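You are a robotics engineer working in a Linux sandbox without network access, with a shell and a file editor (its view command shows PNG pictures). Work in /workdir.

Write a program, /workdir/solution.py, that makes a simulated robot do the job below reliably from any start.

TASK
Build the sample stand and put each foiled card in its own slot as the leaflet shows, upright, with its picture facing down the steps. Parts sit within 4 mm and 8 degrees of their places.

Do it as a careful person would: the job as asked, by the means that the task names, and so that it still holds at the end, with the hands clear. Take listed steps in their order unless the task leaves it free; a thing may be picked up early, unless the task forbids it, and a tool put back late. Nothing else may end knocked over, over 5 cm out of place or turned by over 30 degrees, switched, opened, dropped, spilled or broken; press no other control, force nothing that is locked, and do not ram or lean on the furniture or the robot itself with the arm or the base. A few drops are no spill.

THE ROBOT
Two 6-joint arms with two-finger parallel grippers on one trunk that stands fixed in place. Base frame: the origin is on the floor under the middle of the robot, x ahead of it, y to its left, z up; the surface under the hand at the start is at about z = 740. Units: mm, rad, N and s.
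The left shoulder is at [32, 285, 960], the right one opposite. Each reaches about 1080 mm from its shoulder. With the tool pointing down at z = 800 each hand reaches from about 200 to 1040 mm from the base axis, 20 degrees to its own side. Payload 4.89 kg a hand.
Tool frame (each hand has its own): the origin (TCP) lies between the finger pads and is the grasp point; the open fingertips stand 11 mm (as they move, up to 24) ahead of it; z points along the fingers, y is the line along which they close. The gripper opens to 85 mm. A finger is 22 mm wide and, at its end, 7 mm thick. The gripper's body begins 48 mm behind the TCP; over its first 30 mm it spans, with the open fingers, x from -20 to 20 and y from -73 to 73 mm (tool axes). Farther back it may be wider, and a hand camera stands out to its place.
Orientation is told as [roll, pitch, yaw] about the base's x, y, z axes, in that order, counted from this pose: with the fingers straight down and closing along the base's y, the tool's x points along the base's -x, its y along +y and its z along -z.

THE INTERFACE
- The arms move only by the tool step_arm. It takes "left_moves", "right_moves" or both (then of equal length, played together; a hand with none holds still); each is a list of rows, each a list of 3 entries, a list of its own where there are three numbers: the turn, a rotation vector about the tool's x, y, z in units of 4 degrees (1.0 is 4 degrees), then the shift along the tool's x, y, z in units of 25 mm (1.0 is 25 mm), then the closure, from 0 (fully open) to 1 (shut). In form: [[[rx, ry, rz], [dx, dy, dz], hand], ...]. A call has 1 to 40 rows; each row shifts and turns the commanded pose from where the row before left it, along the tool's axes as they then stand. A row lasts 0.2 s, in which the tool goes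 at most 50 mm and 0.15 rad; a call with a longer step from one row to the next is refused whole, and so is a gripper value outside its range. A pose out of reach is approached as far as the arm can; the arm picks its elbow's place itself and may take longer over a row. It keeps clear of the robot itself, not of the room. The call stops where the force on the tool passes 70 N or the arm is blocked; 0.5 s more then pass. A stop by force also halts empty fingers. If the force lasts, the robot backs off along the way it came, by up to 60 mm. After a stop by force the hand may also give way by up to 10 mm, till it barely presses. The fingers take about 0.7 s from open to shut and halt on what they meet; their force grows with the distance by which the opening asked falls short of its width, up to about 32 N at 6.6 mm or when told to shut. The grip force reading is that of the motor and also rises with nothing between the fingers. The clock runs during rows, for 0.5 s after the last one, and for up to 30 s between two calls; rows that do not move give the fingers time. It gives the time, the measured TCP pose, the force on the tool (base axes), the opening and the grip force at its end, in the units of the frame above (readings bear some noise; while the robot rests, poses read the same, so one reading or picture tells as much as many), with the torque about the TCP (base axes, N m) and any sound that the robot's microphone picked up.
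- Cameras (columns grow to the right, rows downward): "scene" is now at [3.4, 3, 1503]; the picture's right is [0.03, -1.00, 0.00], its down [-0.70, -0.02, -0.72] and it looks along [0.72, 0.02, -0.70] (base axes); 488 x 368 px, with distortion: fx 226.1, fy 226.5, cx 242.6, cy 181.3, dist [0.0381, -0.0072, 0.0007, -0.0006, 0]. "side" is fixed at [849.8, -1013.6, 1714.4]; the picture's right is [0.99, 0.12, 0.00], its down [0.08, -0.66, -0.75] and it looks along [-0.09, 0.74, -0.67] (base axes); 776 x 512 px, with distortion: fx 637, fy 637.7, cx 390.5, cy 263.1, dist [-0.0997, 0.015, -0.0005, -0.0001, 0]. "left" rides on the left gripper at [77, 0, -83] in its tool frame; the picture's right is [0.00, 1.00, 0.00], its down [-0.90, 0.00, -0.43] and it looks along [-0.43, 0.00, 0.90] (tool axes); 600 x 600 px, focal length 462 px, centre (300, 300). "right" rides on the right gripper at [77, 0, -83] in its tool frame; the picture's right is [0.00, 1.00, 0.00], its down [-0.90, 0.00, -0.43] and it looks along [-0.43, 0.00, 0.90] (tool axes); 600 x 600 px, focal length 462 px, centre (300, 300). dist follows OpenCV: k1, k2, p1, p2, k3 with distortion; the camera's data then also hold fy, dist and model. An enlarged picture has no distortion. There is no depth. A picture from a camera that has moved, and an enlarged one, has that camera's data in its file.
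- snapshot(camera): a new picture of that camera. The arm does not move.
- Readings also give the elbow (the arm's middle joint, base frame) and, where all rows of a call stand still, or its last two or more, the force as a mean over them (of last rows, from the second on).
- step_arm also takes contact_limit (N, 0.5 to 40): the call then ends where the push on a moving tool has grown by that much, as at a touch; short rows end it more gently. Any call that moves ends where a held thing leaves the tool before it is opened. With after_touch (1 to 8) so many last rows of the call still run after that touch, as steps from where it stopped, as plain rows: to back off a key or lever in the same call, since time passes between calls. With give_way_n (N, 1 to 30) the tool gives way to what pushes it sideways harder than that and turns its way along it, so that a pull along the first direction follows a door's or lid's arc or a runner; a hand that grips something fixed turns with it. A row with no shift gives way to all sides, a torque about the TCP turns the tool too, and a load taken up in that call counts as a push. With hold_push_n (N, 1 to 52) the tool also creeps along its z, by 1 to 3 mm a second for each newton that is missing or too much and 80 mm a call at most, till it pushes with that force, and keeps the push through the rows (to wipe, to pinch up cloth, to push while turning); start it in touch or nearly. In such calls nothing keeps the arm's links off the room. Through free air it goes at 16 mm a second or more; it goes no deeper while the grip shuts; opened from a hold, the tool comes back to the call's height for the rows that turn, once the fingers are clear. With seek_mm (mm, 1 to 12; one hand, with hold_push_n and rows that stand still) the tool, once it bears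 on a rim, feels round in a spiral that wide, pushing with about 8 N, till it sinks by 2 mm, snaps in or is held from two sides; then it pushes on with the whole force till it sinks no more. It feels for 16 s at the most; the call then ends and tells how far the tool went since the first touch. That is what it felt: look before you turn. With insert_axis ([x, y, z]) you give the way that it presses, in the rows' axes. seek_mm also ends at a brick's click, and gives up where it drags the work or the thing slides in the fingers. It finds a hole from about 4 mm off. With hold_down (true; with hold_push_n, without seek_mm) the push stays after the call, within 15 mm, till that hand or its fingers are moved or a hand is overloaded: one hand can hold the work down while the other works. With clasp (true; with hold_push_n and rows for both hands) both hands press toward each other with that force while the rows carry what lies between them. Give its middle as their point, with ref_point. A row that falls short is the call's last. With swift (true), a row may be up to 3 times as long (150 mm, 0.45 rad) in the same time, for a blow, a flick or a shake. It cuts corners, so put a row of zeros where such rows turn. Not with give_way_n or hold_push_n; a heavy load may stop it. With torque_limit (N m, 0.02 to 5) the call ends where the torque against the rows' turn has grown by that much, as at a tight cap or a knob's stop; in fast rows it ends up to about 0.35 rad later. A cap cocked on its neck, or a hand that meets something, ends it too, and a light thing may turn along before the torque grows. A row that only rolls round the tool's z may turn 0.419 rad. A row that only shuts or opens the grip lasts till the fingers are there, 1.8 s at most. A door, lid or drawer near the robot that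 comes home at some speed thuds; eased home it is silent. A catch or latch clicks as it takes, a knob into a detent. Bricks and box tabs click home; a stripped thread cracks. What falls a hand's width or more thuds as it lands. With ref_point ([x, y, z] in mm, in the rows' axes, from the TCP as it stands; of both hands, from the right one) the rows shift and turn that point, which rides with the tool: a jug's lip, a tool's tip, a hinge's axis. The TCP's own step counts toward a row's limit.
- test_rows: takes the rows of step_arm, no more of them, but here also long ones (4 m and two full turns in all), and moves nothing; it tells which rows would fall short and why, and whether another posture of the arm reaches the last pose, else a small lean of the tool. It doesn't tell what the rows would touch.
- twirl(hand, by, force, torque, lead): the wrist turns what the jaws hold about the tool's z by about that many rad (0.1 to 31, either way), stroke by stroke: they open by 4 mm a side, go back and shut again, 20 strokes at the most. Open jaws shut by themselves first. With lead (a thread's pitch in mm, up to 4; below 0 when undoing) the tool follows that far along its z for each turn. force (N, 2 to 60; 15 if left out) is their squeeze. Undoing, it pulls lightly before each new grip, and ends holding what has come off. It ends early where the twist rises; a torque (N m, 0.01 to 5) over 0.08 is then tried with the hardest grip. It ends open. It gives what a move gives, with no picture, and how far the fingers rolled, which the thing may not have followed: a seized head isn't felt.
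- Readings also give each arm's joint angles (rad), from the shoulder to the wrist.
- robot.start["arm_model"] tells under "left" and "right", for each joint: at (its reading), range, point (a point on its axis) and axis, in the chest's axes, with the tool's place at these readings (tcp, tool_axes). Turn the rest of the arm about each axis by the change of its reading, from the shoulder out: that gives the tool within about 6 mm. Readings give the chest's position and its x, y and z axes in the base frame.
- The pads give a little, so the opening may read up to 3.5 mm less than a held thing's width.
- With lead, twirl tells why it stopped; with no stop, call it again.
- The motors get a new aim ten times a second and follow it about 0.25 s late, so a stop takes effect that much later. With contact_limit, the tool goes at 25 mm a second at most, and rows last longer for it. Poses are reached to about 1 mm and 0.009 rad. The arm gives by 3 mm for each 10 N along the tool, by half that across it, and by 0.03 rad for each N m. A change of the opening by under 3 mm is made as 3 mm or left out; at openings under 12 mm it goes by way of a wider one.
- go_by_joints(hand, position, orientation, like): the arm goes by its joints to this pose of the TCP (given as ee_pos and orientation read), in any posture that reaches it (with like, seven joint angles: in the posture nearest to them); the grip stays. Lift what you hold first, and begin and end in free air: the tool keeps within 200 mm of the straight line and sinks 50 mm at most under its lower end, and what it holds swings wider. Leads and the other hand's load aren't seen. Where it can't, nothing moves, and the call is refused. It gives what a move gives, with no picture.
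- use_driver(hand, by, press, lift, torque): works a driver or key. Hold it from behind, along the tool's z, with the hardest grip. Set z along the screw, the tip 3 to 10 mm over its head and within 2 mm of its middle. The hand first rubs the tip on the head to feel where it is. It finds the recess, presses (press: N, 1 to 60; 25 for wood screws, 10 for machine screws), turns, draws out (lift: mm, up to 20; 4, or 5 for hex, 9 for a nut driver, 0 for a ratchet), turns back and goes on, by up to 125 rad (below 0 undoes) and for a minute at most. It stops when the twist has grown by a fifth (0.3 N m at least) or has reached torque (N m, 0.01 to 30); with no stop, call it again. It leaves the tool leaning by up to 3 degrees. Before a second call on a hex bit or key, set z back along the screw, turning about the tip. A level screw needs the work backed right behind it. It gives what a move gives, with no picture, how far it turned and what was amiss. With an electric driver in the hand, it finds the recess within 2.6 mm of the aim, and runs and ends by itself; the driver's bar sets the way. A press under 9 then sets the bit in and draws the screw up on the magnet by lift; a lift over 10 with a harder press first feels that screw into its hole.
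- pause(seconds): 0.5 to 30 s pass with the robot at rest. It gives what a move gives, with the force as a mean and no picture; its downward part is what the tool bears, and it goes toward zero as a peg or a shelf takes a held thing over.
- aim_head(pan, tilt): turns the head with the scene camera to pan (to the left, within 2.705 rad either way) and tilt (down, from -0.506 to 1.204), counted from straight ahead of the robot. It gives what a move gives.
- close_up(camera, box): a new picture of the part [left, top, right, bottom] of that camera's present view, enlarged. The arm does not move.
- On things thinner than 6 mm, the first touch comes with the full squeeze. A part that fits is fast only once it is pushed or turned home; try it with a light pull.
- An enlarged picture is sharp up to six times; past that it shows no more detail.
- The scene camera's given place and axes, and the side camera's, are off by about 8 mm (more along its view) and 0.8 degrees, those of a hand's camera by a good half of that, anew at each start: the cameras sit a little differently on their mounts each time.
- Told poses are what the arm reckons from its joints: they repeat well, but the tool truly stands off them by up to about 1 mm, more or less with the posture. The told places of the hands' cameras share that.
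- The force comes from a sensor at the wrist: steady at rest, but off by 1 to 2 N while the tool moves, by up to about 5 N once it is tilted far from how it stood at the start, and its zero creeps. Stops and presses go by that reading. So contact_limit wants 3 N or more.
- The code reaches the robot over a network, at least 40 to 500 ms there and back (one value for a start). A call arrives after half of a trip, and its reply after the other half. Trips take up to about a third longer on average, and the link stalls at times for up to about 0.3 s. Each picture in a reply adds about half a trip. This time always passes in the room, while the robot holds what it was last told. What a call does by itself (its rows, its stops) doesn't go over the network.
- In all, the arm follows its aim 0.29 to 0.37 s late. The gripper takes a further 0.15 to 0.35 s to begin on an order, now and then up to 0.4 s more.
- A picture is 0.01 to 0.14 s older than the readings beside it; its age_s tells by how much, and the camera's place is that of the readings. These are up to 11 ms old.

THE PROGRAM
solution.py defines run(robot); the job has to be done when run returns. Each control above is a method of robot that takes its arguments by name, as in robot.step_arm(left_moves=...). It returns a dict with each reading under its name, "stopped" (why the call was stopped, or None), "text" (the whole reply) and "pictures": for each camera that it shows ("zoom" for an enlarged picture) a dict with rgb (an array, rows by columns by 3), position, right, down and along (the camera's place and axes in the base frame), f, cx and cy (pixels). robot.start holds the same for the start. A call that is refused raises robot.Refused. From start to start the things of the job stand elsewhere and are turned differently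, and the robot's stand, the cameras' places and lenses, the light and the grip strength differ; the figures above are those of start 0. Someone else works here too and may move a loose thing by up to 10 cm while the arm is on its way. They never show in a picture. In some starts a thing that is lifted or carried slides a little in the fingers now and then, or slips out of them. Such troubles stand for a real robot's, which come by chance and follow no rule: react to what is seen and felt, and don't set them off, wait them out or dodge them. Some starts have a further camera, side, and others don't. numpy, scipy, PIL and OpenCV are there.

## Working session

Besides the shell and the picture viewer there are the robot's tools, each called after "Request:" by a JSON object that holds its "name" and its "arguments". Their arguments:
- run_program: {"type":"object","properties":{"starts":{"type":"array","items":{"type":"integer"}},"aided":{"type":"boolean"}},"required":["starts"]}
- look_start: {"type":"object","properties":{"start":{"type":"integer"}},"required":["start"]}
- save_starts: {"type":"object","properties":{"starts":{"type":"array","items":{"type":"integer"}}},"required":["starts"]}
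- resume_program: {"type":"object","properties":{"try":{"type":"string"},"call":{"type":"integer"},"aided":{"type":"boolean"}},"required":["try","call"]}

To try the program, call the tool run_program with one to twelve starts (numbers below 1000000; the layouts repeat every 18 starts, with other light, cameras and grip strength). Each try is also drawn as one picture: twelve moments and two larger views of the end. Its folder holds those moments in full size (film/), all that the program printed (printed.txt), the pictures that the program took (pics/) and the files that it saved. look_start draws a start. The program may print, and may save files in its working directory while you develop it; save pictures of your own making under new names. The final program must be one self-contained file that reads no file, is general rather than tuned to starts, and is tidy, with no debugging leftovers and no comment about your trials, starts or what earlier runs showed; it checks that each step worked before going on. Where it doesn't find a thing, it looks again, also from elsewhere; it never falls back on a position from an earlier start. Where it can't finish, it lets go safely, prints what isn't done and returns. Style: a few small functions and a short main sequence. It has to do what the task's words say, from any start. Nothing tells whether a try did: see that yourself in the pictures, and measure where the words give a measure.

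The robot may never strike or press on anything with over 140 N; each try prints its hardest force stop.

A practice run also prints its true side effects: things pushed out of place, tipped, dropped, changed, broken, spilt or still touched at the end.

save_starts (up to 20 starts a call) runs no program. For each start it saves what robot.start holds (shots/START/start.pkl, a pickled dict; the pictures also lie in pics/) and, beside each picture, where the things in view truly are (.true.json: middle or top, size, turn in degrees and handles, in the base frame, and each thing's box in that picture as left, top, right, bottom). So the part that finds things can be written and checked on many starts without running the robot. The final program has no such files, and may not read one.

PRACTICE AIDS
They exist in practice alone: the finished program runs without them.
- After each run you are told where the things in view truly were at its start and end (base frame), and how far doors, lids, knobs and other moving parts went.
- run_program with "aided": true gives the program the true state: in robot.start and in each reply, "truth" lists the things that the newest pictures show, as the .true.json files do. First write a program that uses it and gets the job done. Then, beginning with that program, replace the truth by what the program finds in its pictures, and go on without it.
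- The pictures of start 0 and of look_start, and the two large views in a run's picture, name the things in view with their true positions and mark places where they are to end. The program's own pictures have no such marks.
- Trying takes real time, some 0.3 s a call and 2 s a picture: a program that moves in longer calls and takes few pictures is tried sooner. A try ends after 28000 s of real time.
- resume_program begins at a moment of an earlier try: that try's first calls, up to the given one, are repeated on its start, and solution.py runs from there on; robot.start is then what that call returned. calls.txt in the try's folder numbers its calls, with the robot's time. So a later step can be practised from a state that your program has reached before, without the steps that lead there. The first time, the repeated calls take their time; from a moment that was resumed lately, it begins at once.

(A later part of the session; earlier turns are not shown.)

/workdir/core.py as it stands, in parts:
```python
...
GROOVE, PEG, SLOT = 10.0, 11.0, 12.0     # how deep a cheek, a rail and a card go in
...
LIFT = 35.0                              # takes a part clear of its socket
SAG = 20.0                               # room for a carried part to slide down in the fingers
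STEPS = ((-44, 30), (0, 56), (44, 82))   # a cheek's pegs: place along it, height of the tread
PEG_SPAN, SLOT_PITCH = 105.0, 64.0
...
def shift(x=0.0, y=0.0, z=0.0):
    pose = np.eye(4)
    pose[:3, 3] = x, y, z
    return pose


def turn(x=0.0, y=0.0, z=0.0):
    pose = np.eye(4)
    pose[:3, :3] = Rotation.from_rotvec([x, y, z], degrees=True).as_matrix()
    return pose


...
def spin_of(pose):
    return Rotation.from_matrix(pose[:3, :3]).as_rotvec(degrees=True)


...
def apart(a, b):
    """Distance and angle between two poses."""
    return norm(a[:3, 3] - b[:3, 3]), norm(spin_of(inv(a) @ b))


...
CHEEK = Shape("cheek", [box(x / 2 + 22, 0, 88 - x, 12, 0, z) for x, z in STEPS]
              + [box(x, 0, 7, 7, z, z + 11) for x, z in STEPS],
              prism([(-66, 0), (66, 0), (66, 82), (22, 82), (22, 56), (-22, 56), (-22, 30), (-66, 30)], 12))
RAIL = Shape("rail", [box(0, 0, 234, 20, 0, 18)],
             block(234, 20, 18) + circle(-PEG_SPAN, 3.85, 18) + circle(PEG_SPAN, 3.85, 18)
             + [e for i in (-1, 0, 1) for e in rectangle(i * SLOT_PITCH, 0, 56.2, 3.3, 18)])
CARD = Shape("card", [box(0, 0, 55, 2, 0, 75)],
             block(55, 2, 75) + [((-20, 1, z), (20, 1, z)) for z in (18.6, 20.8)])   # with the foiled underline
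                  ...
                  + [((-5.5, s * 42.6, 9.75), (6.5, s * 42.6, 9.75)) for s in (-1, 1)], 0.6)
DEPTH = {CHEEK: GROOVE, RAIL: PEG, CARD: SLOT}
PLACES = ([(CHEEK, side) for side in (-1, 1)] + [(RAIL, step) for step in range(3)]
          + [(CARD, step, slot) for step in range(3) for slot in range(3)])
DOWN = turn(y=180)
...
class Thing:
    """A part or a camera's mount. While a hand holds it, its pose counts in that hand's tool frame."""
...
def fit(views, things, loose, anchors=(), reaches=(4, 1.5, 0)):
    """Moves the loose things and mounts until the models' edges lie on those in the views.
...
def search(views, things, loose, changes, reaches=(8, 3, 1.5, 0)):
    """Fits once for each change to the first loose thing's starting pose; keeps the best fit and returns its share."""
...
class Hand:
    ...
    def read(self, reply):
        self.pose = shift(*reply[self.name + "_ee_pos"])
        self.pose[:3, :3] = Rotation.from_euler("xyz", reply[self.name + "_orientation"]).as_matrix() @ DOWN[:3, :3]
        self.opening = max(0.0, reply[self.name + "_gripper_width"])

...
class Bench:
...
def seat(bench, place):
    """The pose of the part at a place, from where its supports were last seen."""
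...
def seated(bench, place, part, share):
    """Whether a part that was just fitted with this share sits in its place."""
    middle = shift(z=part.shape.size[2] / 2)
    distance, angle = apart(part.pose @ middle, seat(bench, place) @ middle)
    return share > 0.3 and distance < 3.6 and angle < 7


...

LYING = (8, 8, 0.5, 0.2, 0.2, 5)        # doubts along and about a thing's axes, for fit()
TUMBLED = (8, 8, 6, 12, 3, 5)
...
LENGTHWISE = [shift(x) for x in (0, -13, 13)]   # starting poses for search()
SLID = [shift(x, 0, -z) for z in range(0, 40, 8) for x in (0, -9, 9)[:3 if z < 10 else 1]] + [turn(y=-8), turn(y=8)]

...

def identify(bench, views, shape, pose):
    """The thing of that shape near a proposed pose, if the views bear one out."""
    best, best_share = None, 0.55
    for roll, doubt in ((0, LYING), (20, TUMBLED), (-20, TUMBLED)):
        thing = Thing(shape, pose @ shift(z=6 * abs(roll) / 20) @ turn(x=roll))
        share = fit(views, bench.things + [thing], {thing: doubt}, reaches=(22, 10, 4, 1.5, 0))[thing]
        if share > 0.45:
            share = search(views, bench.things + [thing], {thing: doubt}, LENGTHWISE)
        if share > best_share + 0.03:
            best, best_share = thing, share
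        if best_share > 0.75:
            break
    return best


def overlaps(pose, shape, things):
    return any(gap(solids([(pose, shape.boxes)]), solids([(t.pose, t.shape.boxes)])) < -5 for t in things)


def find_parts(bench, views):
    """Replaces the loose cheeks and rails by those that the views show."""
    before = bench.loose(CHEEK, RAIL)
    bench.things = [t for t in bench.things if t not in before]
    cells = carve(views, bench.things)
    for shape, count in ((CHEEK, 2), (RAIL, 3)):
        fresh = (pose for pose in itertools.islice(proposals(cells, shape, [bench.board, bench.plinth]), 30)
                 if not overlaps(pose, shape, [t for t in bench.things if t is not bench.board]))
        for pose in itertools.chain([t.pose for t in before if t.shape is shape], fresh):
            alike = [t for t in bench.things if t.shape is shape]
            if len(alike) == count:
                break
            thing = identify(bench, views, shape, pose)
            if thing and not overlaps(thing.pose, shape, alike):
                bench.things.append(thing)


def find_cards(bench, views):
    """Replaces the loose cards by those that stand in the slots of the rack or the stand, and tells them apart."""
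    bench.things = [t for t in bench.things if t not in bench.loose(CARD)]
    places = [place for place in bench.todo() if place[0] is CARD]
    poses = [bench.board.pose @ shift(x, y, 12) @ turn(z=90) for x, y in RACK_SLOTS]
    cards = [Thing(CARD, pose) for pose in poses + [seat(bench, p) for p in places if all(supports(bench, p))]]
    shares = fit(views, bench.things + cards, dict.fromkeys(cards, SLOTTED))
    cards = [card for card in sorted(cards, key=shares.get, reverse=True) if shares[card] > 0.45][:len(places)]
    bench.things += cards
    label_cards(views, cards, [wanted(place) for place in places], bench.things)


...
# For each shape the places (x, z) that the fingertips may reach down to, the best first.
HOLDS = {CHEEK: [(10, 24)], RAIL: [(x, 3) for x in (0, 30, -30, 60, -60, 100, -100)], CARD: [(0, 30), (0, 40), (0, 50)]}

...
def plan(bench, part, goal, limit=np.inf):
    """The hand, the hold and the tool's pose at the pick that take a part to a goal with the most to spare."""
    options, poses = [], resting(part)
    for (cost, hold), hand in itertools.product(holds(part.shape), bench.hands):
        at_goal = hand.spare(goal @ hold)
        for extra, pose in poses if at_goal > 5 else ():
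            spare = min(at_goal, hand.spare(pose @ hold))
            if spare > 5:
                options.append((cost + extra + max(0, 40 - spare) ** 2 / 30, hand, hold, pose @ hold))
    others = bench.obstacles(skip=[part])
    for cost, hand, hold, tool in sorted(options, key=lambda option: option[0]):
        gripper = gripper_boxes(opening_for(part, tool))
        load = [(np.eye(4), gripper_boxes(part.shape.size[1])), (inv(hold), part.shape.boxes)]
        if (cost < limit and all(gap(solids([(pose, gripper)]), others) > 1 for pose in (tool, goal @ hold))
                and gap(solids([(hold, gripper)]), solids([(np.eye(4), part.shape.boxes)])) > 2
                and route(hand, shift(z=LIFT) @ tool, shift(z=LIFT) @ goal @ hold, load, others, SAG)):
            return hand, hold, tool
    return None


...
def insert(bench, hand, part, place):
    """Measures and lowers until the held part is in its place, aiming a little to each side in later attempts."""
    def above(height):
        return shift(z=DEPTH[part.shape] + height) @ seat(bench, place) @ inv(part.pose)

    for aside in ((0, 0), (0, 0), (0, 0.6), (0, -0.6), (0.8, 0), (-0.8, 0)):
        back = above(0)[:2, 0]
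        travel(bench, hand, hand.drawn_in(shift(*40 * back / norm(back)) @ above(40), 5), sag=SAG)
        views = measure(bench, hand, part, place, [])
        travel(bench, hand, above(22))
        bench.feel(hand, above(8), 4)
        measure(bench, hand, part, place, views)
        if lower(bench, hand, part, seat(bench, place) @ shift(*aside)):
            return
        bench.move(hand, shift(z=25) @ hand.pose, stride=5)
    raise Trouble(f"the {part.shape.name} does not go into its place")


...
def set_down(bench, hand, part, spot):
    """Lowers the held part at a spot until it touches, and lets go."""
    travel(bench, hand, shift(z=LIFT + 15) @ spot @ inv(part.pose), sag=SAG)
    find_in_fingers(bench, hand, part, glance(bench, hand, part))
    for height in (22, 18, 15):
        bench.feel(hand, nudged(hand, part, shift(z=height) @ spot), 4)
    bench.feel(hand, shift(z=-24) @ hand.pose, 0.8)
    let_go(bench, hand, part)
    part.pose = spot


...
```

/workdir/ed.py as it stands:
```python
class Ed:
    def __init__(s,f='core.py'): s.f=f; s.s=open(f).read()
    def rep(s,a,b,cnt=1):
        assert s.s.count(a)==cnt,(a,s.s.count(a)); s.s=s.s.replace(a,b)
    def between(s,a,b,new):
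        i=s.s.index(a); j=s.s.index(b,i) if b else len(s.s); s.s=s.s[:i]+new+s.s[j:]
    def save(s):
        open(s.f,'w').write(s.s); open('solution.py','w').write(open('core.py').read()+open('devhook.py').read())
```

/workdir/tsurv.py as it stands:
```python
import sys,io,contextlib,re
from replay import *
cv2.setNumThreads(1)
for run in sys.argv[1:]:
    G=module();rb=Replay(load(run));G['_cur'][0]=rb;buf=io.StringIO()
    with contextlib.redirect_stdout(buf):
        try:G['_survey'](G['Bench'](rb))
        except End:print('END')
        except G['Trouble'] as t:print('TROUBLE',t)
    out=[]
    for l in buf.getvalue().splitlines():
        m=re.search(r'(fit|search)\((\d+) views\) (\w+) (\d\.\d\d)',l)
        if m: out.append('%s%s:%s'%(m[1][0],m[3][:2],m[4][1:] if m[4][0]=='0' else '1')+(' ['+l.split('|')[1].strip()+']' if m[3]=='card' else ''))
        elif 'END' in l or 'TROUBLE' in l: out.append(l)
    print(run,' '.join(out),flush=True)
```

Request:
{"name": "run_program", "arguments": {"starts": [5,102,106,100,107]}}

```text
start 5: the program ran to its end; ended at 714 s after 354 calls; force stops 0; side effects: none; picture: runs/011_start5/film.png
truly, at the start (base frame, mm): stepped cheek middle [720.0, 305.0, 798.0], turned -90.0 degrees; stepped cheek middle [886.0, 305.0, 798.0], turned -90.0 degrees; card rail middle [908.0, 264.0, 761.0], turned 174.0 degrees; flower sample middle [753.0, -333.0, 789.0], turned -90.0 degrees; star sample middle [853.0, -247.0, 789.0], turned -90.0 degrees; wreath sample middle [703.0, -247.0, 789.0], turned -90.0 degrees; card rail middle [803.0, 185.0, 761.0], turned 0.0 degrees; star sample middle [803.0, -333.0, 789.0], turned -90.0 degrees; wreath sample middle [903.0, -247.0, 789.0], turned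 -90.0 degrees; flower sample middle [703.0, -333.0, 789.0], turned -90.0 degrees; card rail middle [803.0, 130.0, 761.0], turned 0.0 degrees; wreath sample middle [803.0, -247.0, 789.0], turned -90.0 degrees; flower sample middle [753.0, -247.0, 789.0], turned -90.0 degrees; star sample middle [853.0, -333.0, 789.0], turned -90.0 degrees; folded blue t-shirt middle [824.0, 475.0, 771.0], turned -89.0 degrees; folded blue t-shirt middle [823.0, 466.0, 750.0], turned -91.0 degrees
truly, at the end (base frame, mm): stepped cheek middle [813.0, -150.0, 806.0], turned -90.0 degrees; stepped cheek middle [813.0, 60.0, 806.0], turned -90.0 degrees; card rail middle [857.0, -45.0, 851.0], turned 90.0 degrees; flower sample middle [769.0, 18.0, 833.0], turned -90.0 degrees; star sample middle [769.0, -45.0, 833.0], turned -90.0 degrees; wreath sample middle [769.0, -109.0, 833.0], turned -90.0 degrees; card rail middle [769.0, -45.0, 799.0], turned 90.0 degrees; star sample middle [814.0, 19.0, 859.0], turned -91.0 degrees; wreath sample middle [813.0, -46.0, 859.0], turned -90.0 degrees; flower sample middle [813.0, -109.0, 859.0], turned -90.0 degrees; card rail middle [813.0, -46.0, 825.0], turned 90.0 degrees; wreath sample middle [857.0, 18.0, 885.0], turned -90.0 degrees; flower sample middle [857.0, -45.0, 885.0], turned -90.0 degrees; star sample middle [857.0, -109.0, 885.0], turned -90.0 degrees; folded blue t-shirt middle [824.0, 475.0, 771.0], turned -89.0 degrees; folded blue t-shirt middle [823.0, 466.0, 750.0], turned -91.0 degrees
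s) plinth 0.87 d=-0.74 0.07 -0.29 0.00 0.17 -0.00 | 0.87 0.94 0.96 0.98 0.94 0.95 0.99 1.00 0.97 0.91 0.97 0.99 0.79 0.99 0.70
   SEATED cream flower card of step 1 True 0.99 1.09 mm 0.86 deg [768.33  18.66 834.81]
   SEATED blue star card of step 1 True 1.00 0.57 mm 0.56 deg [767.84 -45.37 834.17]
   SEATED black wreath card of step 1 True 0.97 0.54 mm 0.50 deg [ 767.93 -109.4   834.21]
   SEATED black star card of step 2 True 0.91 0.84 mm 0.65 deg [812.81  18.86 860.51]
   SEATED cream wreath card of step 2 True 0.97 1.21 mm 1.14 deg [813.17 -45.85 860.89]
   SEATED blue flower card of step 2 True 0.99 1.60 mm 1.69 deg [ 810.74 -109.05  860.35]
   SEATED blue wreath card of step 3 True 0.79 0.57 mm 0.45 deg [856.04  18.43 885.67]
   SEATED black flower card of step 3 True 0.99 0.18 mm 0.36 deg [856.47 -44.98 885.76]
   SEATED cream star card of step 3 True 0.70 0.75 mm 0.38 deg [ 855.83 -108.89  886.27]
The stand is built and all nine cards are in their slots.



                                                                                                                                                                                                                                                                                                                                                                                                                                                                                                                                                                                                                                                                                                                                                                                                                                                                                                                                                                                                                                                                                                                                                                                                                                                                                                                                                                                                                                                                            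                                                                                
cpu 90.5 calls 355

start 102: the program ran to its end; ended at 335 s after 86 calls; force stops 0; side effects: none; picture: runs/011_start102/film.png
truly, at the start (base frame, mm): stepped cheek middle [770.0, 255.0, 798.0], turned -90.0 degrees; stepped cheek middle [936.0, 255.0, 798.0], turned -90.0 degrees; card rail middle [768.0, 199.0, 761.0], turned 168.0 degrees; flower sample middle [803.0, -383.0, 789.0], turned -90.0 degrees; star sample middle [903.0, -297.0, 789.0], turned -90.0 degrees; wreath sample middle [753.0, -297.0, 789.0], turned -90.0 degrees; card rail middle [853.0, 135.0, 761.0], turned 0.0 degrees; star sample middle [853.0, -383.0, 789.0], turned -90.0 degrees; wreath sample middle [953.0, -297.0, 789.0], turned -90.0 degrees; flower sample middle [753.0, -383.0, 789.0], turned -90.0 degrees; card rail middle [853.0, 80.0, 761.0], turned 0.0 degrees; wreath sample middle [853.0, -297.0, 789.0], turned -90.0 degrees; flower sample middle [803.0, -297.0, 789.0], turned -90.0 degrees; star sample middle [903.0, -383.0, 789.0], turned -90.0 degrees; work board middle [853.0, -75.0, 752.0], turned -90.0 degrees
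truly, at the end (base frame, mm): stepped cheek middle [770.0, 255.0, 798.0], turned -90.0 degrees; stepped cheek middle [936.0, 255.0, 798.0], turned -90.0 degrees; card rail middle [768.0, 199.0, 761.0], turned 168.0 degrees; flower sample middle [803.0, -383.0, 789.0], turned -90.0 degrees; star sample middle [903.0, -297.0, 789.0], turned -90.0 degrees; wreath sample middle [753.0, -297.0, 789.0], turned -90.0 degrees; card rail middle [853.0, 135.0, 761.0], turned 0.0 degrees; star sample middle [853.0, -383.0, 789.0], turned -90.0 degrees; wreath sample middle [953.0, -297.0, 789.0], turned -90.0 degrees; flower sample middle [753.0, -383.0, 789.0], turned -90.0 degrees; card rail middle [853.0, 80.0, 761.0], turned 0.0 degrees; wreath sample middle [853.0, -297.0, 789.0], turned -90.0 degrees; flower sample middle [803.0, -297.0, 789.0], turned -90.0 degrees; star sample middle [903.0, -383.0, 789.0], turned -90.0 degrees; folded blue t-shirt middle [874.0, 425.0, 771.0], turned -89.0 degrees; folded blue t-shirt middle [873.0, 416.0, 750.0], turned -91.0 degrees
7] [ 0.41 -0.12 89.96]
AGAIN card ('black', 'star') [ 852.65 -383.59  752.28] [ 0.44  0.02 89.9 ]
AGAIN cheek None [769.43 254.53 754.11] [ 0.24 -0.11 -0.01]
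AGAIN cheek None [ 546.32 -361.11  740.22] [ -0.03  -0.05 147.65]
AGAIN rail None [852.69  79.77 753.19] [ -0.25   0.02 179.89]
AGAIN rail None [852.81 134.74 753.64] [ -0.11  -0.1  179.94]
AGAIN rail None [767.87 198.7  754.13] [ -0.53  -0.17 168.45]
PLAN cheek None [ 546.32 -361.11  740.22] right tool z [-0.  0. -1.] x [ 0.84 -0.54 -0.  ] hold [10.  0. 48.] spare 437 74
   #84 search(1 views) cheek 0.09 d=5.73 -2.77 -0.02 0.00 -0.00 -0.90
Setback: the cheek is not where it was.
Not done: right cheek, left cheek, rail of step 1, rail of step 2, rail of step 3, cream flower card of step 1, blue star card of step 1, black wreath card of step 1, black star card of step 2, cream wreath card of step 2, blue flower card of step 2, blue wreath card of step 3, black flower card of step 3, cream star card of step 3



                                                                                                                                                                                                                                                                                                                                                                                                                                                                                                                                                                                                                                                                                                                                                                                                                                                                                                                                                                                                                                                                                                                                                                                                                                                                                                                                                                                                                                                                                                                                                            
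cpu 110.2 calls 87

start 106: the program ran to its end; ended at 654 s after 341 calls; force stops 0; side effects: none; picture: runs/011_start106/film.png
truly, at the start (base frame, mm): stepped cheek middle [720.0, 305.0, 798.0], turned -90.0 degrees; stepped cheek middle [886.0, 305.0, 798.0], turned -90.0 degrees; card rail middle [803.0, 240.0, 761.0], turned 0.0 degrees; flower sample middle [753.0, -333.0, 789.0], turned -90.0 degrees; star sample middle [853.0, -247.0, 789.0], turned -90.0 degrees; wreath sample middle [703.0, -247.0, 789.0], turned -90.0 degrees; card rail middle [803.0, 185.0, 761.0], turned 0.0 degrees; star sample middle [803.0, -333.0, 789.0], turned -90.0 degrees; wreath sample middle [903.0, -247.0, 789.0], turned -90.0 degrees; flower sample middle [703.0, -333.0, 789.0], turned -90.0 degrees; card rail middle [803.0, 130.0, 761.0], turned 0.0 degrees; wreath sample middle [803.0, -247.0, 789.0], turned -90.0 degrees; flower sample middle [753.0, -247.0, 789.0], turned -90.0 degrees; star sample middle [853.0, -333.0, 789.0], turned -90.0 degrees; stand plinth middle [813.0, -45.0, 761.0], turned -90.0 degrees
truly, at the end (base frame, mm): stepped cheek middle [813.0, -150.0, 806.0], turned -90.0 degrees; stepped cheek middle [813.0, 60.0, 806.0], turned -90.0 degrees; card rail middle [857.0, -44.0, 851.0], turned -90.0 degrees; flower sample middle [769.0, 19.0, 833.0], turned -90.0 degrees; star sample middle [767.0, -45.0, 833.0], turned -90.0 degrees; wreath sample middle [770.0, -109.0, 833.0], turned -90.0 degrees; card rail middle [769.0, -45.0, 799.0], turned 90.0 degrees; star sample middle [814.0, 19.0, 859.0], turned -90.0 degrees; wreath sample middle [814.0, -44.0, 859.0], turned -89.0 degrees; flower sample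 middle [814.0, -108.0, 859.0], turned -90.0 degrees; card rail middle [814.0, -44.0, 825.0], turned -90.0 degrees; wreath sample middle [857.0, 19.0, 885.0], turned -90.0 degrees; flower sample middle [858.0, -44.0, 885.0], turned -90.0 degrees; star sample middle [857.0, -109.0, 885.0], turned -90.0 degrees; folded blue t-shirt middle [824.0, 475.0, 771.0], turned -89.0 degrees; folded blue t-shirt middle [823.0, 467.0, 750.0], turned -91.0 degrees
ws) plinth 0.84 d=-0.03 0.18 -0.03 0.12 0.10 0.09 | 0.84 0.92 0.92 0.99 0.97 0.98 0.99 0.96 0.96 0.94 0.99 1.00 0.84 0.95 0.91
   SEATED cream flower card of step 1 True 0.99 0.78 mm 0.65 deg [767.48  19.87 834.48]
   SEATED blue star card of step 1 True 0.96 1.93 mm 1.68 deg [766.36 -45.06 834.39]
   SEATED black wreath card of step 1 True 0.96 0.43 mm 0.45 deg [ 768.62 -108.72  834.49]
   SEATED black star card of step 2 True 0.94 0.88 mm 0.37 deg [812.18  19.74 860.72]
   SEATED cream wreath card of step 2 True 0.99 1.12 mm 1.49 deg [813.66 -43.67 861.02]
   SEATED blue flower card of step 2 True 1.00 1.45 mm 2.05 deg [ 812.15 -107.25  860.39]
   SEATED blue wreath card of step 3 True 0.84 0.69 mm 0.50 deg [855.59  19.57 886.26]
   SEATED black flower card of step 3 True 0.95 1.37 mm 0.41 deg [855.9  -43.47 887.56]
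   SEATED cream star card of step 3 True 0.91 1.23 mm 0.73 deg [ 854.9  -107.84  887.11]
The stand is built and all nine cards are in their slots.



                                                                                                                                                                                                                                                                                                                                                                                                                                                                                                                                                                                                                                                                                                                                                                                                                                                                                                                                                                                                                                                                                                                                                                                                                                                                                                                                                                                                                                                                                                                                                            
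cpu 83.5 calls 342

start 100: the program ran to its end; ended at 740 s after 378 calls; force stops 0; side effects: none; picture: runs/011_start100/film.png
truly, at the start (base frame, mm): stepped cheek middle [770.0, 255.0, 798.0], turned -90.0 degrees; stepped cheek middle [936.0, 255.0, 798.0], turned -90.0 degrees; card rail middle [853.0, 190.0, 761.0], turned 0.0 degrees; flower sample middle [803.0, -383.0, 789.0], turned -90.0 degrees; star sample middle [903.0, -297.0, 789.0], turned -90.0 degrees; wreath sample middle [753.0, -297.0, 789.0], turned -90.0 degrees; card rail middle [893.0, 117.0, 761.0], turned -167.0 degrees; star sample middle [853.0, -383.0, 789.0], turned -90.0 degrees; wreath sample middle [953.0, -297.0, 789.0], turned -90.0 degrees; flower sample middle [753.0, -383.0, 789.0], turned -90.0 degrees; card rail middle [698.0, -84.0, 761.0], turned 105.0 degrees; wreath sample middle [853.0, -297.0, 789.0], turned -90.0 degrees; flower sample middle [803.0, -297.0, 789.0], turned -90.0 degrees; star sample middle [903.0, -383.0, 789.0], turned -90.0 degrees
truly, at the end (base frame, mm): stepped cheek middle [862.0, -201.0, 806.0], turned -90.0 degrees; stepped cheek middle [863.0, 9.0, 806.0], turned -90.0 degrees; card rail middle [862.0, -95.0, 825.0], turned -90.0 degrees; flower sample middle [818.0, -32.0, 833.0], turned -90.0 degrees; star sample middle [818.0, -97.0, 833.0], turned -90.0 degrees; wreath sample middle [818.0, -161.0, 833.0], turned -90.0 degrees; card rail middle [906.0, -97.0, 851.0], turned -90.0 degrees; star sample middle [862.0, -32.0, 859.0], turned -91.0 degrees; wreath sample middle [862.0, -95.0, 859.0], turned -90.0 degrees; flower sample middle [862.0, -159.0, 859.0], turned -91.0 degrees; card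 rail middle [818.0, -96.0, 799.0], turned -90.0 degrees; wreath sample middle [906.0, -32.0, 885.0], turned -90.0 degrees; flower sample middle [908.0, -97.0, 885.0], turned -90.0 degrees; star sample middle [906.0, -161.0, 885.0], turned -90.0 degrees; folded blue t-shirt middle [874.0, 425.0, 771.0], turned -89.0 degrees; folded blue t-shirt middle [873.0, 417.0, 750.0], turned -91.0 degrees
 plinth 0.91 d=-0.13 -0.21 -0.00 0.01 0.03 -0.03 | 0.91 0.92 0.88 0.98 0.96 0.99 0.99 1.00 0.94 0.96 0.98 0.94 0.82 1.00 0.84
   SEATED cream flower card of step 1 True 0.99 0.38 mm 0.63 deg [816.17 -31.78 834.02]
   SEATED blue star card of step 1 True 1.00 0.52 mm 0.38 deg [816.33 -96.47 834.09]
   SEATED black wreath card of step 1 True 0.94 0.53 mm 0.39 deg [ 816.43 -160.43  834.05]
   SEATED black star card of step 2 True 0.96 0.94 mm 1.38 deg [860.59 -31.83 859.51]
   SEATED cream wreath card of step 2 True 0.98 1.15 mm 1.44 deg [861.66 -94.82 860.34]
   SEATED blue flower card of step 2 True 0.94 1.17 mm 0.75 deg [ 859.52 -159.2   860.27]
   SEATED blue wreath card of step 3 True 0.82 0.43 mm 1.14 deg [904.74 -32.23 885.91]
   SEATED black flower card of step 3 True 1.00 1.46 mm 0.40 deg [905.89 -96.46 886.61]
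   SEATED cream star card of step 3 True 0.84 0.99 mm 0.48 deg [ 904.47 -160.44  886.23]
The stand is built and all nine cards are in their slots.



                                                                                                                                                                                                                                                                                                                                                                                                                                                                                                                                                                                                                                                                                                                                                                                                                                                                                                                                                                                                                                                                                                                                                                                                                                                                                                                                                                                                                                                                                                                                                            
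cpu 115.2 calls 379

start 107: the program ran to its end; ended at 735 s after 374 calls; force stops 0; side effects: none; picture: runs/011_start107/film.png
truly, at the start (base frame, mm): stepped cheek middle [720.0, 305.0, 798.0], turned -90.0 degrees; stepped cheek middle [886.0, 305.0, 798.0], turned -90.0 degrees; card rail middle [789.0, 228.0, 761.0], turned -1.0 degrees; flower sample middle [753.0, -333.0, 789.0], turned -90.0 degrees; star sample middle [853.0, -247.0, 789.0], turned -90.0 degrees; wreath sample middle [703.0, -247.0, 789.0], turned -90.0 degrees; card rail middle [803.0, 185.0, 761.0], turned 0.0 degrees; star sample middle [803.0, -333.0, 789.0], turned -90.0 degrees; wreath sample middle [903.0, -247.0, 789.0], turned -90.0 degrees; flower sample middle [703.0, -333.0, 789.0], turned -90.0 degrees; card rail middle [742.0, 137.0, 761.0], turned -173.0 degrees; wreath sample middle [803.0, -247.0, 789.0], turned -90.0 degrees; flower sample middle [753.0, -247.0, 789.0], turned -90.0 degrees; star sample middle [853.0, -333.0, 789.0], turned -90.0 degrees; stand plinth middle [813.0, -45.0, 761.0], turned -90.0 degrees; work board middle [803.0, -25.0, 752.0], turned -90.0 degrees
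truly, at the end (base frame, mm): stepped cheek middle [812.0, -150.0, 806.0], turned -90.0 degrees; stepped cheek middle [813.0, 60.0, 806.0], turned -90.0 degrees; card rail middle [813.0, -45.0, 825.0], turned -90.0 degrees; flower sample middle [770.0, 19.0, 833.0], turned -90.0 degrees; star sample middle [769.0, -46.0, 833.0], turned -90.0 degrees; wreath sample middle [769.0, -110.0, 833.0], turned -90.0 degrees; card rail middle [857.0, -45.0, 851.0], turned 89.0 degrees; star sample middle [812.0, 18.0, 859.0], turned -90.0 degrees; wreath sample middle [814.0, -45.0, 859.0], turned -90.0 degrees; flower sample middle [813.0, -109.0, 859.0], turned -90.0 degrees; card rail middle [769.0, -45.0, 799.0], turned 90.0 degrees; wreath sample middle [856.0, 18.0, 885.0], turned -91.0 degrees; flower sample middle [857.0, -45.0, 885.0], turned -91.0 degrees; star sample middle [856.0, -110.0, 885.0], turned -90.0 degrees; folded blue t-shirt middle [824.0, 475.0, 771.0], turned -89.0 degrees; folded blue t-shirt middle [823.0, 466.0, 750.0], turned -91.0 degrees
s) plinth 0.87 d=-0.10 -0.29 -0.23 0.04 0.12 0.09 | 0.87 0.95 0.95 0.98 0.98 0.99 0.99 1.00 0.96 0.93 1.00 1.00 0.98 1.00 0.90
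   SEATED cream flower card of step 1 True 0.99 0.69 mm 0.49 deg [767.83  18.81 834.26]
   SEATED blue star card of step 1 True 1.00 0.89 mm 0.39 deg [767.18 -45.66 834.03]
   SEATED black wreath card of step 1 True 0.96 1.18 mm 0.26 deg [ 767.1  -109.51  834.48]
   SEATED black star card of step 2 True 0.93 2.72 mm 3.12 deg [809.62  18.63 859.97]
   SEATED cream wreath card of step 2 True 1.00 1.36 mm 0.45 deg [811.37 -45.18 860.25]
   SEATED blue flower card of step 2 True 1.00 2.36 mm 2.36 deg [ 809.99 -108.22  860.4 ]
   SEATED blue wreath card of step 3 True 0.98 2.89 mm 2.88 deg [853.31  18.24 884.91]
   SEATED black flower card of step 3 True 1.00 0.31 mm 0.85 deg [855.81 -45.08 885.04]
   SEATED cream star card of step 3 True 0.90 0.80 mm 0.45 deg [ 854.68 -109.17  885.93]
The stand is built and all nine cards are in their slots.



                                                                                                                                                                                                                                                                                                                                                                                                                                                                                                                                                                                                                                                                                                                                                                                                                                                                                                                                                                                                                                                                                                                                                                                                                                                                                                                                                                                                                                                                                                                                                            
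cpu 95.9 calls 375
```

```bash
cd /workdir && cp core.py core_v3.py && cat > brief.py <<'E'
import sys,re
for run in sys.argv[1:]:
    L=open('runs/'+run+'/printed.txt').read().splitlines();out=[]
    for l in L:
        if l.startswith('PLAN'):
            m=re.search(r'PLAN (\w+).*(left|right) tool z \[(.*?)\]',l)
            out.append('|%s:%s'%(m[1][:2],m[2][0]) if m else '|none')
        elif re.search(r'search\(2 views\) \w+\*',l):
            m=re.search(r'#(\d+).*\* (\S+) d=(.*)',l);d=list(map(float,m[3].split()))
            out.append(m[2][1:]+('(#%s %.0f,%.0f,%.0f)'%(m[1],d[0],d[2],d[4]) if max(map(abs,d))>2.5 else ''))
        elif 'Setback' in l or 'Traceback' in l or 'thud' in l or 'Not done' in l: out.append('\n  !!'+l[:130]+'\n')
        elif 'SEATED' in l and 'False' in l: out.append('\n  '+l+'\n')
        elif 'is built' in l: out.append('DONE')
    print('==',run,' '.join(out))
E
python3 brief.py 011_start5 011_start106 011_start100 011_start107; grep -v "AGAIN card\|SURVEY card" runs/011_start102/printed.txt | sed -n 8,50p | cut -c1-170
```

```text
== 011_start5 |ch:l .78 |ch:l .85 |ra:l .88 |ra:r .86 |ra:l .91 |ca:r .81 |ca:r .92 |ca:r .87 |ca:r .86(#214 0,-19,-0) .81(#227 -0,-25,0) |ca:r .85 |ca:r .89 |ca:r .82 |ca:r .83 |ca:r .86 DONE
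== 011_start106 |ch:l .66 |ch:l .88 |ra:l .87 |ra:l .90 |ra:l .90 |ca:r .83 |ca:r .84 |ca:r .79 |ca:r .77 |ca:r .78 |ca:r .83(#258 0,-6,0) |ca:r .72(#280 0,-5,1) |ca:r .82 |ca:r .76 DONE
== 011_start100 |ch:r .79 |ch:l .80 |ra:r .77 |ra:l .86 |ra:r 
  !!Setback: the rail is not in the grip.
 |ra:r .63 |ca:r .75 |ca:r .72 .81 |ca:r .82 |ca:r .72 |ca:r .79 |ca:r .83 |ca:r .76 |ca:r .76 |ca:r .79 DONE
== 011_start107 |ch:l .76 |ch:l .82 |ra:l .84 |ra:l .79 |ra:r .89 |ca:r .81 |ca:r .88 |ca:r .83(#191 -1,-19,-0) |ca:r .84 |ca:r .79(#235 0,-34,0) |ca:r .91 |ca:r .83 |ca:r .88 |ca:r .80 
     SEATED cream star card of step 3 False 0.91 4.09 mm 1.64 deg [ 851.72 -108.34  886.85]
 
  !!Setback: the cream star card of step 3 is not in its place.
 |ca:r .83 DONE
   #24 fit(10 views) board 0.81 d=10.13 0.17 -1.09 -0.06 0.01 0.11
   #24 fit(2 views) card 0.83 d=-0.22 1.42 1.09 0.84 0.21 -0.29 | 0.83 0.89 0.97 0.97 0.85 0.83 0.91 0.77 0.90 0.11
   #24 fit(1 views) cam 0.00 d=2.67 2.77 7.55 0.22 0.32 -0.17
   #24 fit(9 views) cheek 0.94 d=-1.90 3.20 0.60 0.16 0.01 -3.94
   #24 search(9 views) cheek 0.93 d=-0.08 -0.02 0.30 0.06 -0.00 0.01
   #24 fit(9 views) cheek 0.57 d=-5.61 1.42 0.04 -0.00 0.00 -0.30
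   #24 search(9 views) cheek 0.59 d=-0.80 -0.00 0.02 -0.00 0.01 0.01
   #24 fit(9 views) cheek 0.40 d=-3.36 4.64 0.53 -8.14 -1.97 -1.01
   #24 fit(9 views) cheek 0.37 d=-8.26 -0.73 4.51 -3.15 1.95 0.05
   #24 fit(9 views) rail 0.83 d=7.18 0.18 1.10 -0.03 0.02 0.02
   #24 search(9 views) rail 0.83 d=0.01 0.00 0.05 -0.02 0.01 -0.01
   #24 fit(9 views) rail 0.85 d=7.17 1.30 0.84 0.03 -0.05 -0.01
   #24 search(9 views) rail 0.85 d=0.01 0.01 0.03 0.02 -0.00 0.00
   #24 fit(9 views) rail 0.96 d=3.81 1.96 1.12 -0.13 -0.14 0.53
   #24 search(9 views) rail 0.96 d=0.06 0.01 0.31 -0.10 -0.10 0.01
   #24 fit(1 views) cam 0.00 d=0.36 0.63 0.05 0.03 -0.01 0.04
SURVEY mount left [-0.83  3.45 -2.19] [-0.3  -0.26  0.3 ]
SURVEY mount right [-3.11 -0.66 -0.94] [ 0.21 -0.34  0.4 ]
SURVEY head [3.04 3.4  7.61] [ 0.25  0.31 -0.13]
SURVEY board None [853.15 -75.46 739.74] [-0.06  0.02  0.04]
SURVEY plinth None [863.46 -95.18 752.83] [-0.    0.01 -0.13]
SURVEY cheek None [769.8  255.05 752.64] [0.22 0.01 0.07]
SURVEY cheek None [ 564.69 -372.6   740.06] [ -0.     0.01 147.71]
SURVEY rail None [852.81  79.82 752.88] [  -0.06    0.03 -179.98]
SURVEY rail None [852.82 134.69 752.61] [  0.05  -0.05 179.99]
SURVEY rail None [767.8  198.88 753.17] [ -0.24  -0.24 168.54]
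PLAN cheek None [ 564.69 -372.6   740.06] right tool z [ 0. -0. -1.] x [ 0.85 -0.53  0.  ] hold [10.  0. 48.] spare 420 74
   #27 search(1 views) cheek 0.06 d=8.96 -7.16 -0.00 0.01 -0.01 0.54
Setback: the cheek is not where it was.
   #33 fit(2 views) plinth 0.94 d=-0.79 0.04 -0.07 -0.06 -0.05 -0.02 | cam 0.00 d=-0.02 0.01 0.03 -0.01 -0.00 0.03
   #44 fit(7 views) cheek 0.84 d=-0.14 0.15 0.35 0.03 -0.01 -0.02
   #44 search(7 views) cheek 0.83 d=-0.04 -0.03 0.19 0.01 -0.01 0.00
   #44 fit(7 views) cheek 0.58 d=-4.77 7.40 0.04 -0.01 0.01 -0.56
   #44 search(7 views) cheek 0.63 d=17.04 -0.06 0.00 -0.01 0.00 -0.04
   #44 fit(7 views) cheek 0.43 d=-3.97 10.73 -0.16 -6.20 -2.51 -1.04
   #44 fit(7 views) cheek 0.38 d=-10.14 4.80 6.94 -3.09 1.96 -0.18
   #44 fit(7 views) rail 0.93 d=0.14 -0.31 -0.11 -0.03 0.00 -0.10
   #44 search(7 views) rail 0.93 d=-0.00 -0.01 -0.00 -0.02 -0.00 0.00
   #44 fit(7 views) rail 0.86 d=0.09 -0.43 0.04 -0.04 0.05 0.03
   #44 search(7 views) rail 0.86 d=0.00 -0.01 0.00 -0.03 0.01 -0.00
   #44 fit(7 views) rail 0.85 d=0.14 -0.24 0.16 -0.03 -0.06 -0.04
   #44 search(7 views) rail 0.85 d=0.01 -0.00 0.03 -0.02 -0.02 0.00
AGAIN cheek None [769.62 255.17 753.18] [ 0.26 -0.    0.05]
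```

```bash
cd /workdir && grep -n "not in the grip" runs/011_start100/printed.txt; awk '/PLAN rail/{c++} c>=3 && c<=4' runs/011_start100/printed.txt | grep -v "AGAIN card" | head -48 | cut -c1-190; grep "SURVEY rail" runs/011_start100/printed.txt; grep -n "#21[0-9]\|#22[0-9]\|#23[0-3]" runs/011_start5/printed.txt | cut -c1-190
```

```text
122:Setback: the rail is not in the grip.
PLAN rail None [892.95 116.73 752.32] right tool z [ 0.49  0.11 -0.87] x [-0.84 -0.19 -0.5 ] hold [-11.92   0.    28.64] spare 47 45
   #121 search(1 views) rail 0.97 d=1.00 -0.43 -0.42 0.02 0.00 0.14
   #123 feel went [  0.3   0.6 -21.2] left 0.22 F [1.5, -0.2, -0.6] T [0.02, 0.17, 0.04] 
   #124 grip 0 -> 0.0  17.2 N  F [1.3, -0.3, -0.5]
Setback: the rail is not in the grip.
   #125 grip 10 -> 9.9  0.1 N  F [1.3, -0.3, -0.4]
   #131 fit(2 views) plinth 0.93 d=-1.02 -0.19 0.38 0.10 0.19 0.11 | 0.93 0.92 0.91 0.99 0.99
   SEATED rail of step 1 True 0.99 1.03 mm 0.74 deg [817.36 -95.95 799.06]
   SEATED rail of step 2 True 0.99 0.55 mm 0.37 deg [861.8  -94.91 824.56]
   #142 fit(7 views) rail 0.04 d=6.28 15.15 -0.07 -0.00 -0.04 1.66
   #142 fit(7 views) rail 0.03 d=-13.07 6.11 -18.75 -3.90 3.22 -1.46
   #142 fit(7 views) rail 0.05 d=-10.83 11.27 -16.75 -6.79 -0.58 -2.61
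   #142 fit(7 views) rail 0.82 d=7.20 -0.16 2.29 0.04 -0.12 -1.37
   #142 search(7 views) rail 0.81 d=0.06 -0.01 0.21 0.02 0.04 0.02
AGAIN rail None [873.29 201.21 753.2 ] [   0.06   -0.08 -157.35]
PLAN rail None [873.29 201.21 753.2 ] right tool z [ 0.56  0.23 -0.79] x [-0.73 -0.31 -0.61] hold [-14.51   0.    27.99] spare 36 54
   #144 search(1 views) rail 0.92 d=0.38 -0.49 -1.12 0.02 0.10 0.21
   #146 feel went [ -0.1   1.4 -21.2] left 0.83 F [1.3, -0.6, -1.0] T [0.11, 0.07, 0.07] 
   #147 grip 0 -> 19.8  23.8 N  F [1.2, -0.6, -0.8]
   #151 fit(2 views) cheek 0.97 d=-0.12 -0.27 0.03 0.14 0.00 0.26 | cheek 0.97 d=0.15 0.09 -0.01 0.00 0.04 -0.05 | cam 0.00 d=-0.02 0.01 -0.03 -0.01 -0.01 -0.00
   #151 search(2 views) rail* 0.63 d=-0.17 -0.00 -0.19 -0.00 0.23 0.01
   #151 fit(2 views) rail* 0.84 d=-0.10 0.00 0.02 -0.03 0.00 0.02 | cheek 0.98 d=0.21 -0.86 0.25 0.20 0.01 -0.04 | cheek 0.97 d=0.33 -1.16 0.06 0.08 0.03 -0.03 | cam 0.00 d=0.03 -0.04 -0.16 
   #153 feel went [ -1.1  -0.8 -13.6] left 0.67 F [0.5, -0.8, -0.7] T [0.12, 0.02, 0.03] 
   #155 fit(3 views) cheek 0.93 d=-0.06 0.07 0.06 0.03 0.03 0.14 | cheek 0.92 d=0.04 0.14 -0.03 0.05 0.02 0.02 | cam 0.00 d=0.01 -0.00 -0.04 0.01 0.04 -0.00
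   #155 fit(3 views) rail* 0.86 d=0.03 0.01 0.02 -0.04 -0.01 -0.00 | cheek 0.93 d=0.15 -0.03 0.23 0.03 0.05 0.03 | cheek 0.92 d=0.40 -0.08 0.03 0.06 0.03 0.00 | cam 0.00 d=-0.00 -0.03 -0.21 
   #156 feel went [ 1.2 -0.1 -3.4] left 0.46 F [-0.1, -0.6, -0.8] T [0.1, -0.04, -0.01] miss -0.27 | -0.37 -0.25
   #157 feel went [-1.   0.3 -0.5] left 0.58 F [0.1, -0.4, -0.9] T [0.09, -0.02, 0.0] miss -0.09 | 0.06 0.42
   #158 feel went [ 0.   0.1 -3.7] left 0.71 F [0.2, -0.6, -0.7] T [0.1, -0.02, -0.01] miss 0.01 | 0.06 0.42
   #159 feel went [ 0.3  0.1 -3.7] left 0.36 F [0.1, -0.8, -0.5] T [0.11, -0.01, -0.01] miss 0.11 | -0.24 0.12
   #160 STOP stopped in row 12 (right hand): touch
   #160 feel went [-0.4 -0.3 -7.6] left 1.65 F [0.0, -0.6, 0.3] T [0.1, -0.02, -0.05] miss -0.19 | 0.16 0.52
   #161 grip 29 -> 29.4  0.0 N  F [-0.1, -0.9, -0.4]
   #164 fit(2 views) rail 0.96 d=-0.19 -0.06 -0.01 0.20 -0.05 0.02 | cheek 0.98 d=0.10 -0.02 0.04 -0.13 -0.04 0.06 | cheek 0.92 d=0.07 0.21 -0.02 -0.01 0.01 0.07 | cam 0.00 d=0.02 -0.01 -0.1
   SEATED rail of step 3 True 0.96 0.91 mm 0.29 deg [906.19 -97.22 851.12]
PLAN card ('cream', 'flower') [ 802.6  -383.19  751.91] right tool z [ 0. -0. -1.] x [-0.01 -1.    0.  ] hold [-0.    0.   53.82] spare 173 57
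   #166 fit(1 views) card 0.75 d=0.16 -0.07 0.09 -0.02 0.03 0.01
   #168 feel went [ -0.9   0.4 -51.2] left 0.53 F [-0.1, 0.0, 0.2] T [-0.01, -0.01, 0.01] 
   #169 grip 0 -> 2.6  18.8 N  F [0.4, 0.1, 0.3]
   #173 fit(2 views) rail 0.90 d=-0.72 -0.86 -0.06 -0.00 -0.05 0.04 | cam 0.00 d=0.02 -0.03 -0.15 0.02 0.02 -0.00
   #173 search(2 views) card* 0.75 d=0.17 0.00 -0.13 0.00 -0.05 -0.00
   #173 fit(2 views) card* 0.77 d=-0.01 -0.09 0.01 -0.24 0.01 -0.04 | rail 0.88 d=-0.02 -0.01 0.17 -0.02 -0.01 0.00 | cam 0.00 d=-0.00 -0.03 -0.12 0.01 0.00 -0.00
   #175 feel went [ -0.3  -0.7 -14.3] left 0.51 F [-0.3, -0.2, 0.2] T [0.02, -0.05, -0.02] 
   #177 fit(3 views) rail 0.83 d=0.37 -0.10 -0.06 -0.11 0.08 -0.10 | cam 0.00 d=-0.00 -0.04 -0.17 0.02 0.01 0.01
   #177 fit(3 views) card* 0.78 d=-0.09 0.03 -0.10 -0.20 -0.27 -0.09 | rail 0.87 d=0.20 -0.03 0.15 -0.09 0.01 -0.01 | cam 0.00 d=-0.03 -0.03 -0.14 0.00 -0.01 0.00
   #178 feel went [ 0.1  0.8 -1.1] left 0.24 F [-0.3, -0.4, -0.1] T [0.05, -0.05, 0.0] miss -0.00 | -0.29 -0.20
   #179 feel went [ 0.1  0.2 -1.5] left 0.55 F [-0.6, -0.5, 0.0] T [0.07, -0.08, 0.0] miss 0.35 | 0.36 0.45
   #180 feel went [ 0.1  0.  -3.3] left 0.32 F [-0.4, -0.1, 0.3] T [0.01, -0.06, 0.0] miss -0.29 | -0.06 0.02
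   #181 feel went [-0.6  0.2 -3.9] left 0.82 F [-0.1, -0.3, -0.3] T [0.04, -0.1, -0.02] miss -0.09 | 0.48 0.57
SURVEY rail None [697.19 -83.94 751.87] [ -0.03  -0.05 -75.39]
SURVEY rail None [892.95 116.73 752.32] [  -0.11    0.06 -166.95]
SURVEY rail None [853.22 189.67 751.42] [ 0.05 -0.13 -0.06]
190:   #210 grip 0 -> 2.5  26.2 N  F [-0.2, 1.2, 1.5]
191:   #214 fit(2 views) rail 0.94 d=0.19 -0.04 0.10 0.05 0.02 0.03 | cam 0.00 d=0.02 -0.01 0.05 0.02 0.03 0.00
192:   #214 search(2 views) card* 0.86 d=0.05 0.00 -18.80 -0.00 -0.05 -0.00
193:   #214 fit(2 views) card* 0.90 d=-0.15 -0.01 0.06 0.04 0.05 -0.00 | rail 0.99 d=-0.13 0.01 0.05 0.05 0.01 -0.01 | cam 0.00 d=0.01 0.00 0.07 0.00 0.01 0.00
194:   #216 feel went [ -0.2   0.7 -14.5] left 0.34 F [-0.5, 1.4, 0.2] T [-0.2, -0.07, -0.01] 
195:   #218 fit(3 views) rail 0.97 d=-0.02 -0.04 -0.07 -0.01 -0.00 -0.04 | cam 0.00 d=0.02 -0.01 0.01 0.02 0.04 -0.00
196:   #218 fit(3 views) card* 0.56 d=0.28 -0.01 -0.20 -0.08 0.35 -0.01 | rail 0.97 d=0.00 -0.01 0.07 -0.02 -0.00 0.00 | cam 0.00 d=-0.00 -0.00 0.03 0.00 -0.00 -0.00
197:   #219 feel went [ 1.6 -0.8 -2.9] left 1.10 F [0.4, 0.6, -0.1] T [-0.08, 0.06, 0.01] miss 0.02 | -0.34 -0.53
198:   #220 feel went [-1.3  0.  -0.9] left 0.32 F [0.4, 0.6, 0.4] T [-0.09, 0.06, 0.01] miss 0.00 | 0.20 0.06
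199:   #221 feel went [ 0.1  0.1 -1.7] left 0.33 F [-0.3, 0.8, 1.0] T [-0.13, -0.04, 0.0] miss 0.11 | 0.03 -0.12
200:   #222 feel went [-0.3  0.  -5.5] left 0.42 F [-0.4, 0.4, 1.3] T [-0.08, -0.06, 0.01] miss 0.10 | 0.33 0.18
201:   #223 STOP stopped in row 8 (right hand): touch
202:   #223 feel went [ 0.2 -0.1 -2.6] left 7.12 F [0.5, 1.4, 1.3] T [-0.23, 0.05, 0.02] miss 0.00 | 0.13 -0.02
203:   #227 fit(2 views) rail 0.98 d=-0.07 0.07 0.05 0.04 0.06 -0.02 | cam 0.00 d=0.03 -0.01 0.03 0.02 0.04 0.00
204:   #227 search(2 views) card* 0.81 d=-0.12 -0.00 -24.53 -0.00 0.34 -0.00
205:   #227 fit(2 views) card* 0.86 d=-0.09 -0.05 -0.04 -0.04 0.06 -0.00 | rail 0.98 d=-0.05 0.01 0.02 0.03 0.01 -0.01 | cam 0.00 d=0.01 -0.00 0.04 0.00 0.00 0.00
206:   #229 feel went [  0.    0.2 -14.2] left 0.33 F [-0.7, 0.7, 0.2] T [-0.13, -0.1, -0.01] miss -0.30 | 0.39 0.20
207:   #231 fit(3 views) rail 0.98 d=0.09 0.01 0.01 0.00 -0.05 0.05 | cam 0.00 d=0.03 -0.02 0.02 0.02 0.04 -0.00
208:   #231 fit(3 views) card* 0.75 d=-0.04 0.01 -0.04 0.02 0.03 -0.02 | rail 0.98 d=-0.04 -0.01 0.10 -0.01 -0.01 0.00 | cam 0.00 d=-0.00 -0.00 0.03 0.00 0.00 -0.00
209:   #232 feel went [ 1.1 -1.1 -2.2] left 0.24 F [0.2, 1.1, 0.9] T [-0.18, 0.02, 0.01] miss 0.06 | -0.33 -0.11
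210:   #233 feel went [-1.3 -0.3 -2.2] left 0.47 F [0.2, 1.1, 0.5] T [-0.18, 0.04, 0.01] miss -0.25 | 0.52 0.29
```

```bash
cd /workdir && python3 - <<'E'
from ed import Ed
e=Ed()
e.between('def identify(','def overlaps(','''def identify(bench, views, shape, pose):
    """The thing of that shape that fits the views best near a proposed pose, and its share."""
    found = []
    for roll, doubt in ((0, LYING), (20, TUMBLED), (-20, TUMBLED)):
        thing = Thing(shape, pose @ shift(z=6 * abs(roll) / 20) @ turn(x=roll))
        share = fit(views, bench.things + [thing], {thing: doubt}, reaches=(22, 10, 4, 1.5, 0))[thing]
        if share > 0.4:
            share = search(views, bench.things + [thing], {thing: doubt}, LENGTHWISE)
        found.append((thing, share - 0.03 * bool(found)))
        if share > SURE:
            break
    return max(found, key=lambda each: each[1])


''')
e.between('''        for pose in itertools.chain([t.pose for t in before''','def find_cards(','''        shares, missing = {}, count - sum(t.shape is shape for t in bench.things)
        for pose in itertools.chain([t.pose for t in before if t.shape is shape], fresh):
            if sum(share > SURE for share in shares.values()) == missing:
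                break
            thing, share = identify(bench, views, shape, pose)
            if share > 0.55 and not overlaps(thing.pose, shape, [t for t in bench.things if t.shape is shape]):
                bench.things.append(thing)
                shares[thing] = share
        for thing in sorted(shares, key=shares.get, reverse=True)[missing:]:
            bench.things.remove(thing)


''')
e.rep('''LYING = (8, 8, 0.5''','''SURE = 0.73                             # the share of its edges that leaves no doubt about a find
LYING = (8, 8, 0.5''')
e.rep('''    distance, angle = apart(part.pose @ middle, seat(bench, place) @ middle)
    return share > 0.3 and distance < 3.6 and angle < 7''','''    error = inv(seat(bench, place) @ middle) @ part.pose @ middle
    return share > 0.4 and (abs(error[:3, 3]) < (3, 5.5, 3)).all() and norm(spin_of(error)) < 7''')
e.rep('CARD: [(0, 30), (0, 40), (0, 50)]}','''
         CARD: [(0, z) for z in (19, 28, 38, 50)]}''')
e.rep('-100)], \n','-100)],\n')
e.rep('for z in range(0, 40, 8)','for z in range(0, 56, 8)')
e.rep('''SAG = 20.0                               # room for a carried part to slide down in the fingers
''','')
e.rep('''DEPTH = {CHEEK: GROOVE, RAIL: PEG, CARD: SLOT}
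''','''DEPTH = {CHEEK: GROOVE, RAIL: PEG, CARD: SLOT}
SAG = {CHEEK: 12, RAIL: 0, CARD: 30}   # room for a carried part to slide down in the fingers
''')
e.rep('others, SAG)):','others, SAG[part.shape])):')
e.rep('@ above(40), 5), sag=SAG)','@ above(25 + SAG[part.shape]), 5), sag=SAG[part.shape])')
e.rep('@ inv(part.pose), sag=SAG)','@ inv(part.pose), sag=SAG[part.shape])')
e.save()
E
grep -n "above(" core.py; OMP_NUM_THREADS=1 timeout 560 python3 tplan.py 0 2 11 12 13 ;  OMP_NUM_THREADS=1 python3 tsurv.py 011_start102
```

```text
368:def from_above(view, image, z, outside=0.0):
394:    rgb = cv2.GaussianBlur(from_above(view, view.rgb, TABLE_Z + 20), (0, 0), 1.5)
421:    cells = np.array([np.min([from_above(v, m, z, 2.0) for v, m in zip(views, masks)], 0) for z in LAYERS])
1007:    def above(height):
1011:        back = above(0)[:2, 0]
1012:        travel(bench, hand, hand.drawn_in(shift(*40 * back / norm(back)) @ above(25 + SAG[part.shape]), 5), sag=SAG[part.shape])
1014:        travel(bench, hand, above(22))
1015:        bench.feel(hand, above(8), 4)
0 [803. -25.] l+23(44) l+0(72) l+0@0(66) l+8@-0(43) r+23@0(66) r+0(76) r+0(106) r+0(135) r+0(33) r+0(57) r+0(89) r+23(38) r+8(32) r+0(42) 2s
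2 [853. -25.] l+38(44) l+8(59) l+8@-0(43) l+23@-0(33) r+38@0(41) r+0(33) r+0(57) r+0(89) r+23(39) r+30(27) r+0(43) r+45(28) r+38(35) r+30(41) 2s
11 [803.  25.] l+15(50) l+0(78) l+0@0(92) l+0@0(49) r+15x10@0(18) r+0(49) r+0(83) r+0(114) r+15(45) r+0(40) r+0(69) r+30(35) r+23(44) r+8(38) 2s
12 [853. -75.] r+38(37) l+8(37) l+15@-0(36) r+23@0(32) r+23@0(32) r+0(57) r+0(66) r+0(107) r+15(43) r+15(24) r+0(60) r+38(32) r+30(38) r+15(32) 2s
13 [853. -25.] l+38(44) l+8(59) l+8@-0(43) r+23@0(35) r+38@0(32) r+0(33) r+0(57) r+0(89) r+23(39) r+30(27) r+0(43) r+45(28) r+38(35) r+30(40) 2s
011_start102 fbo:.50 spl:.94 spl:.94 fpl:.95 spl:.90 spl:.90 fpl:.91 fbo:.81 fca:.83 [0.83 0.89 0.97 0.97 0.85 0.83 0.91 0.77 0.90 0.11] fca:.00 fch:.94 sch:.93 fch:.57 sch:.59 fch:.40 fch:.37 fch:.94 sch:.93 fra:.83 sra:.83 fra:.85 sra:.85 fra:.96 sra:.96 fca:.00
```

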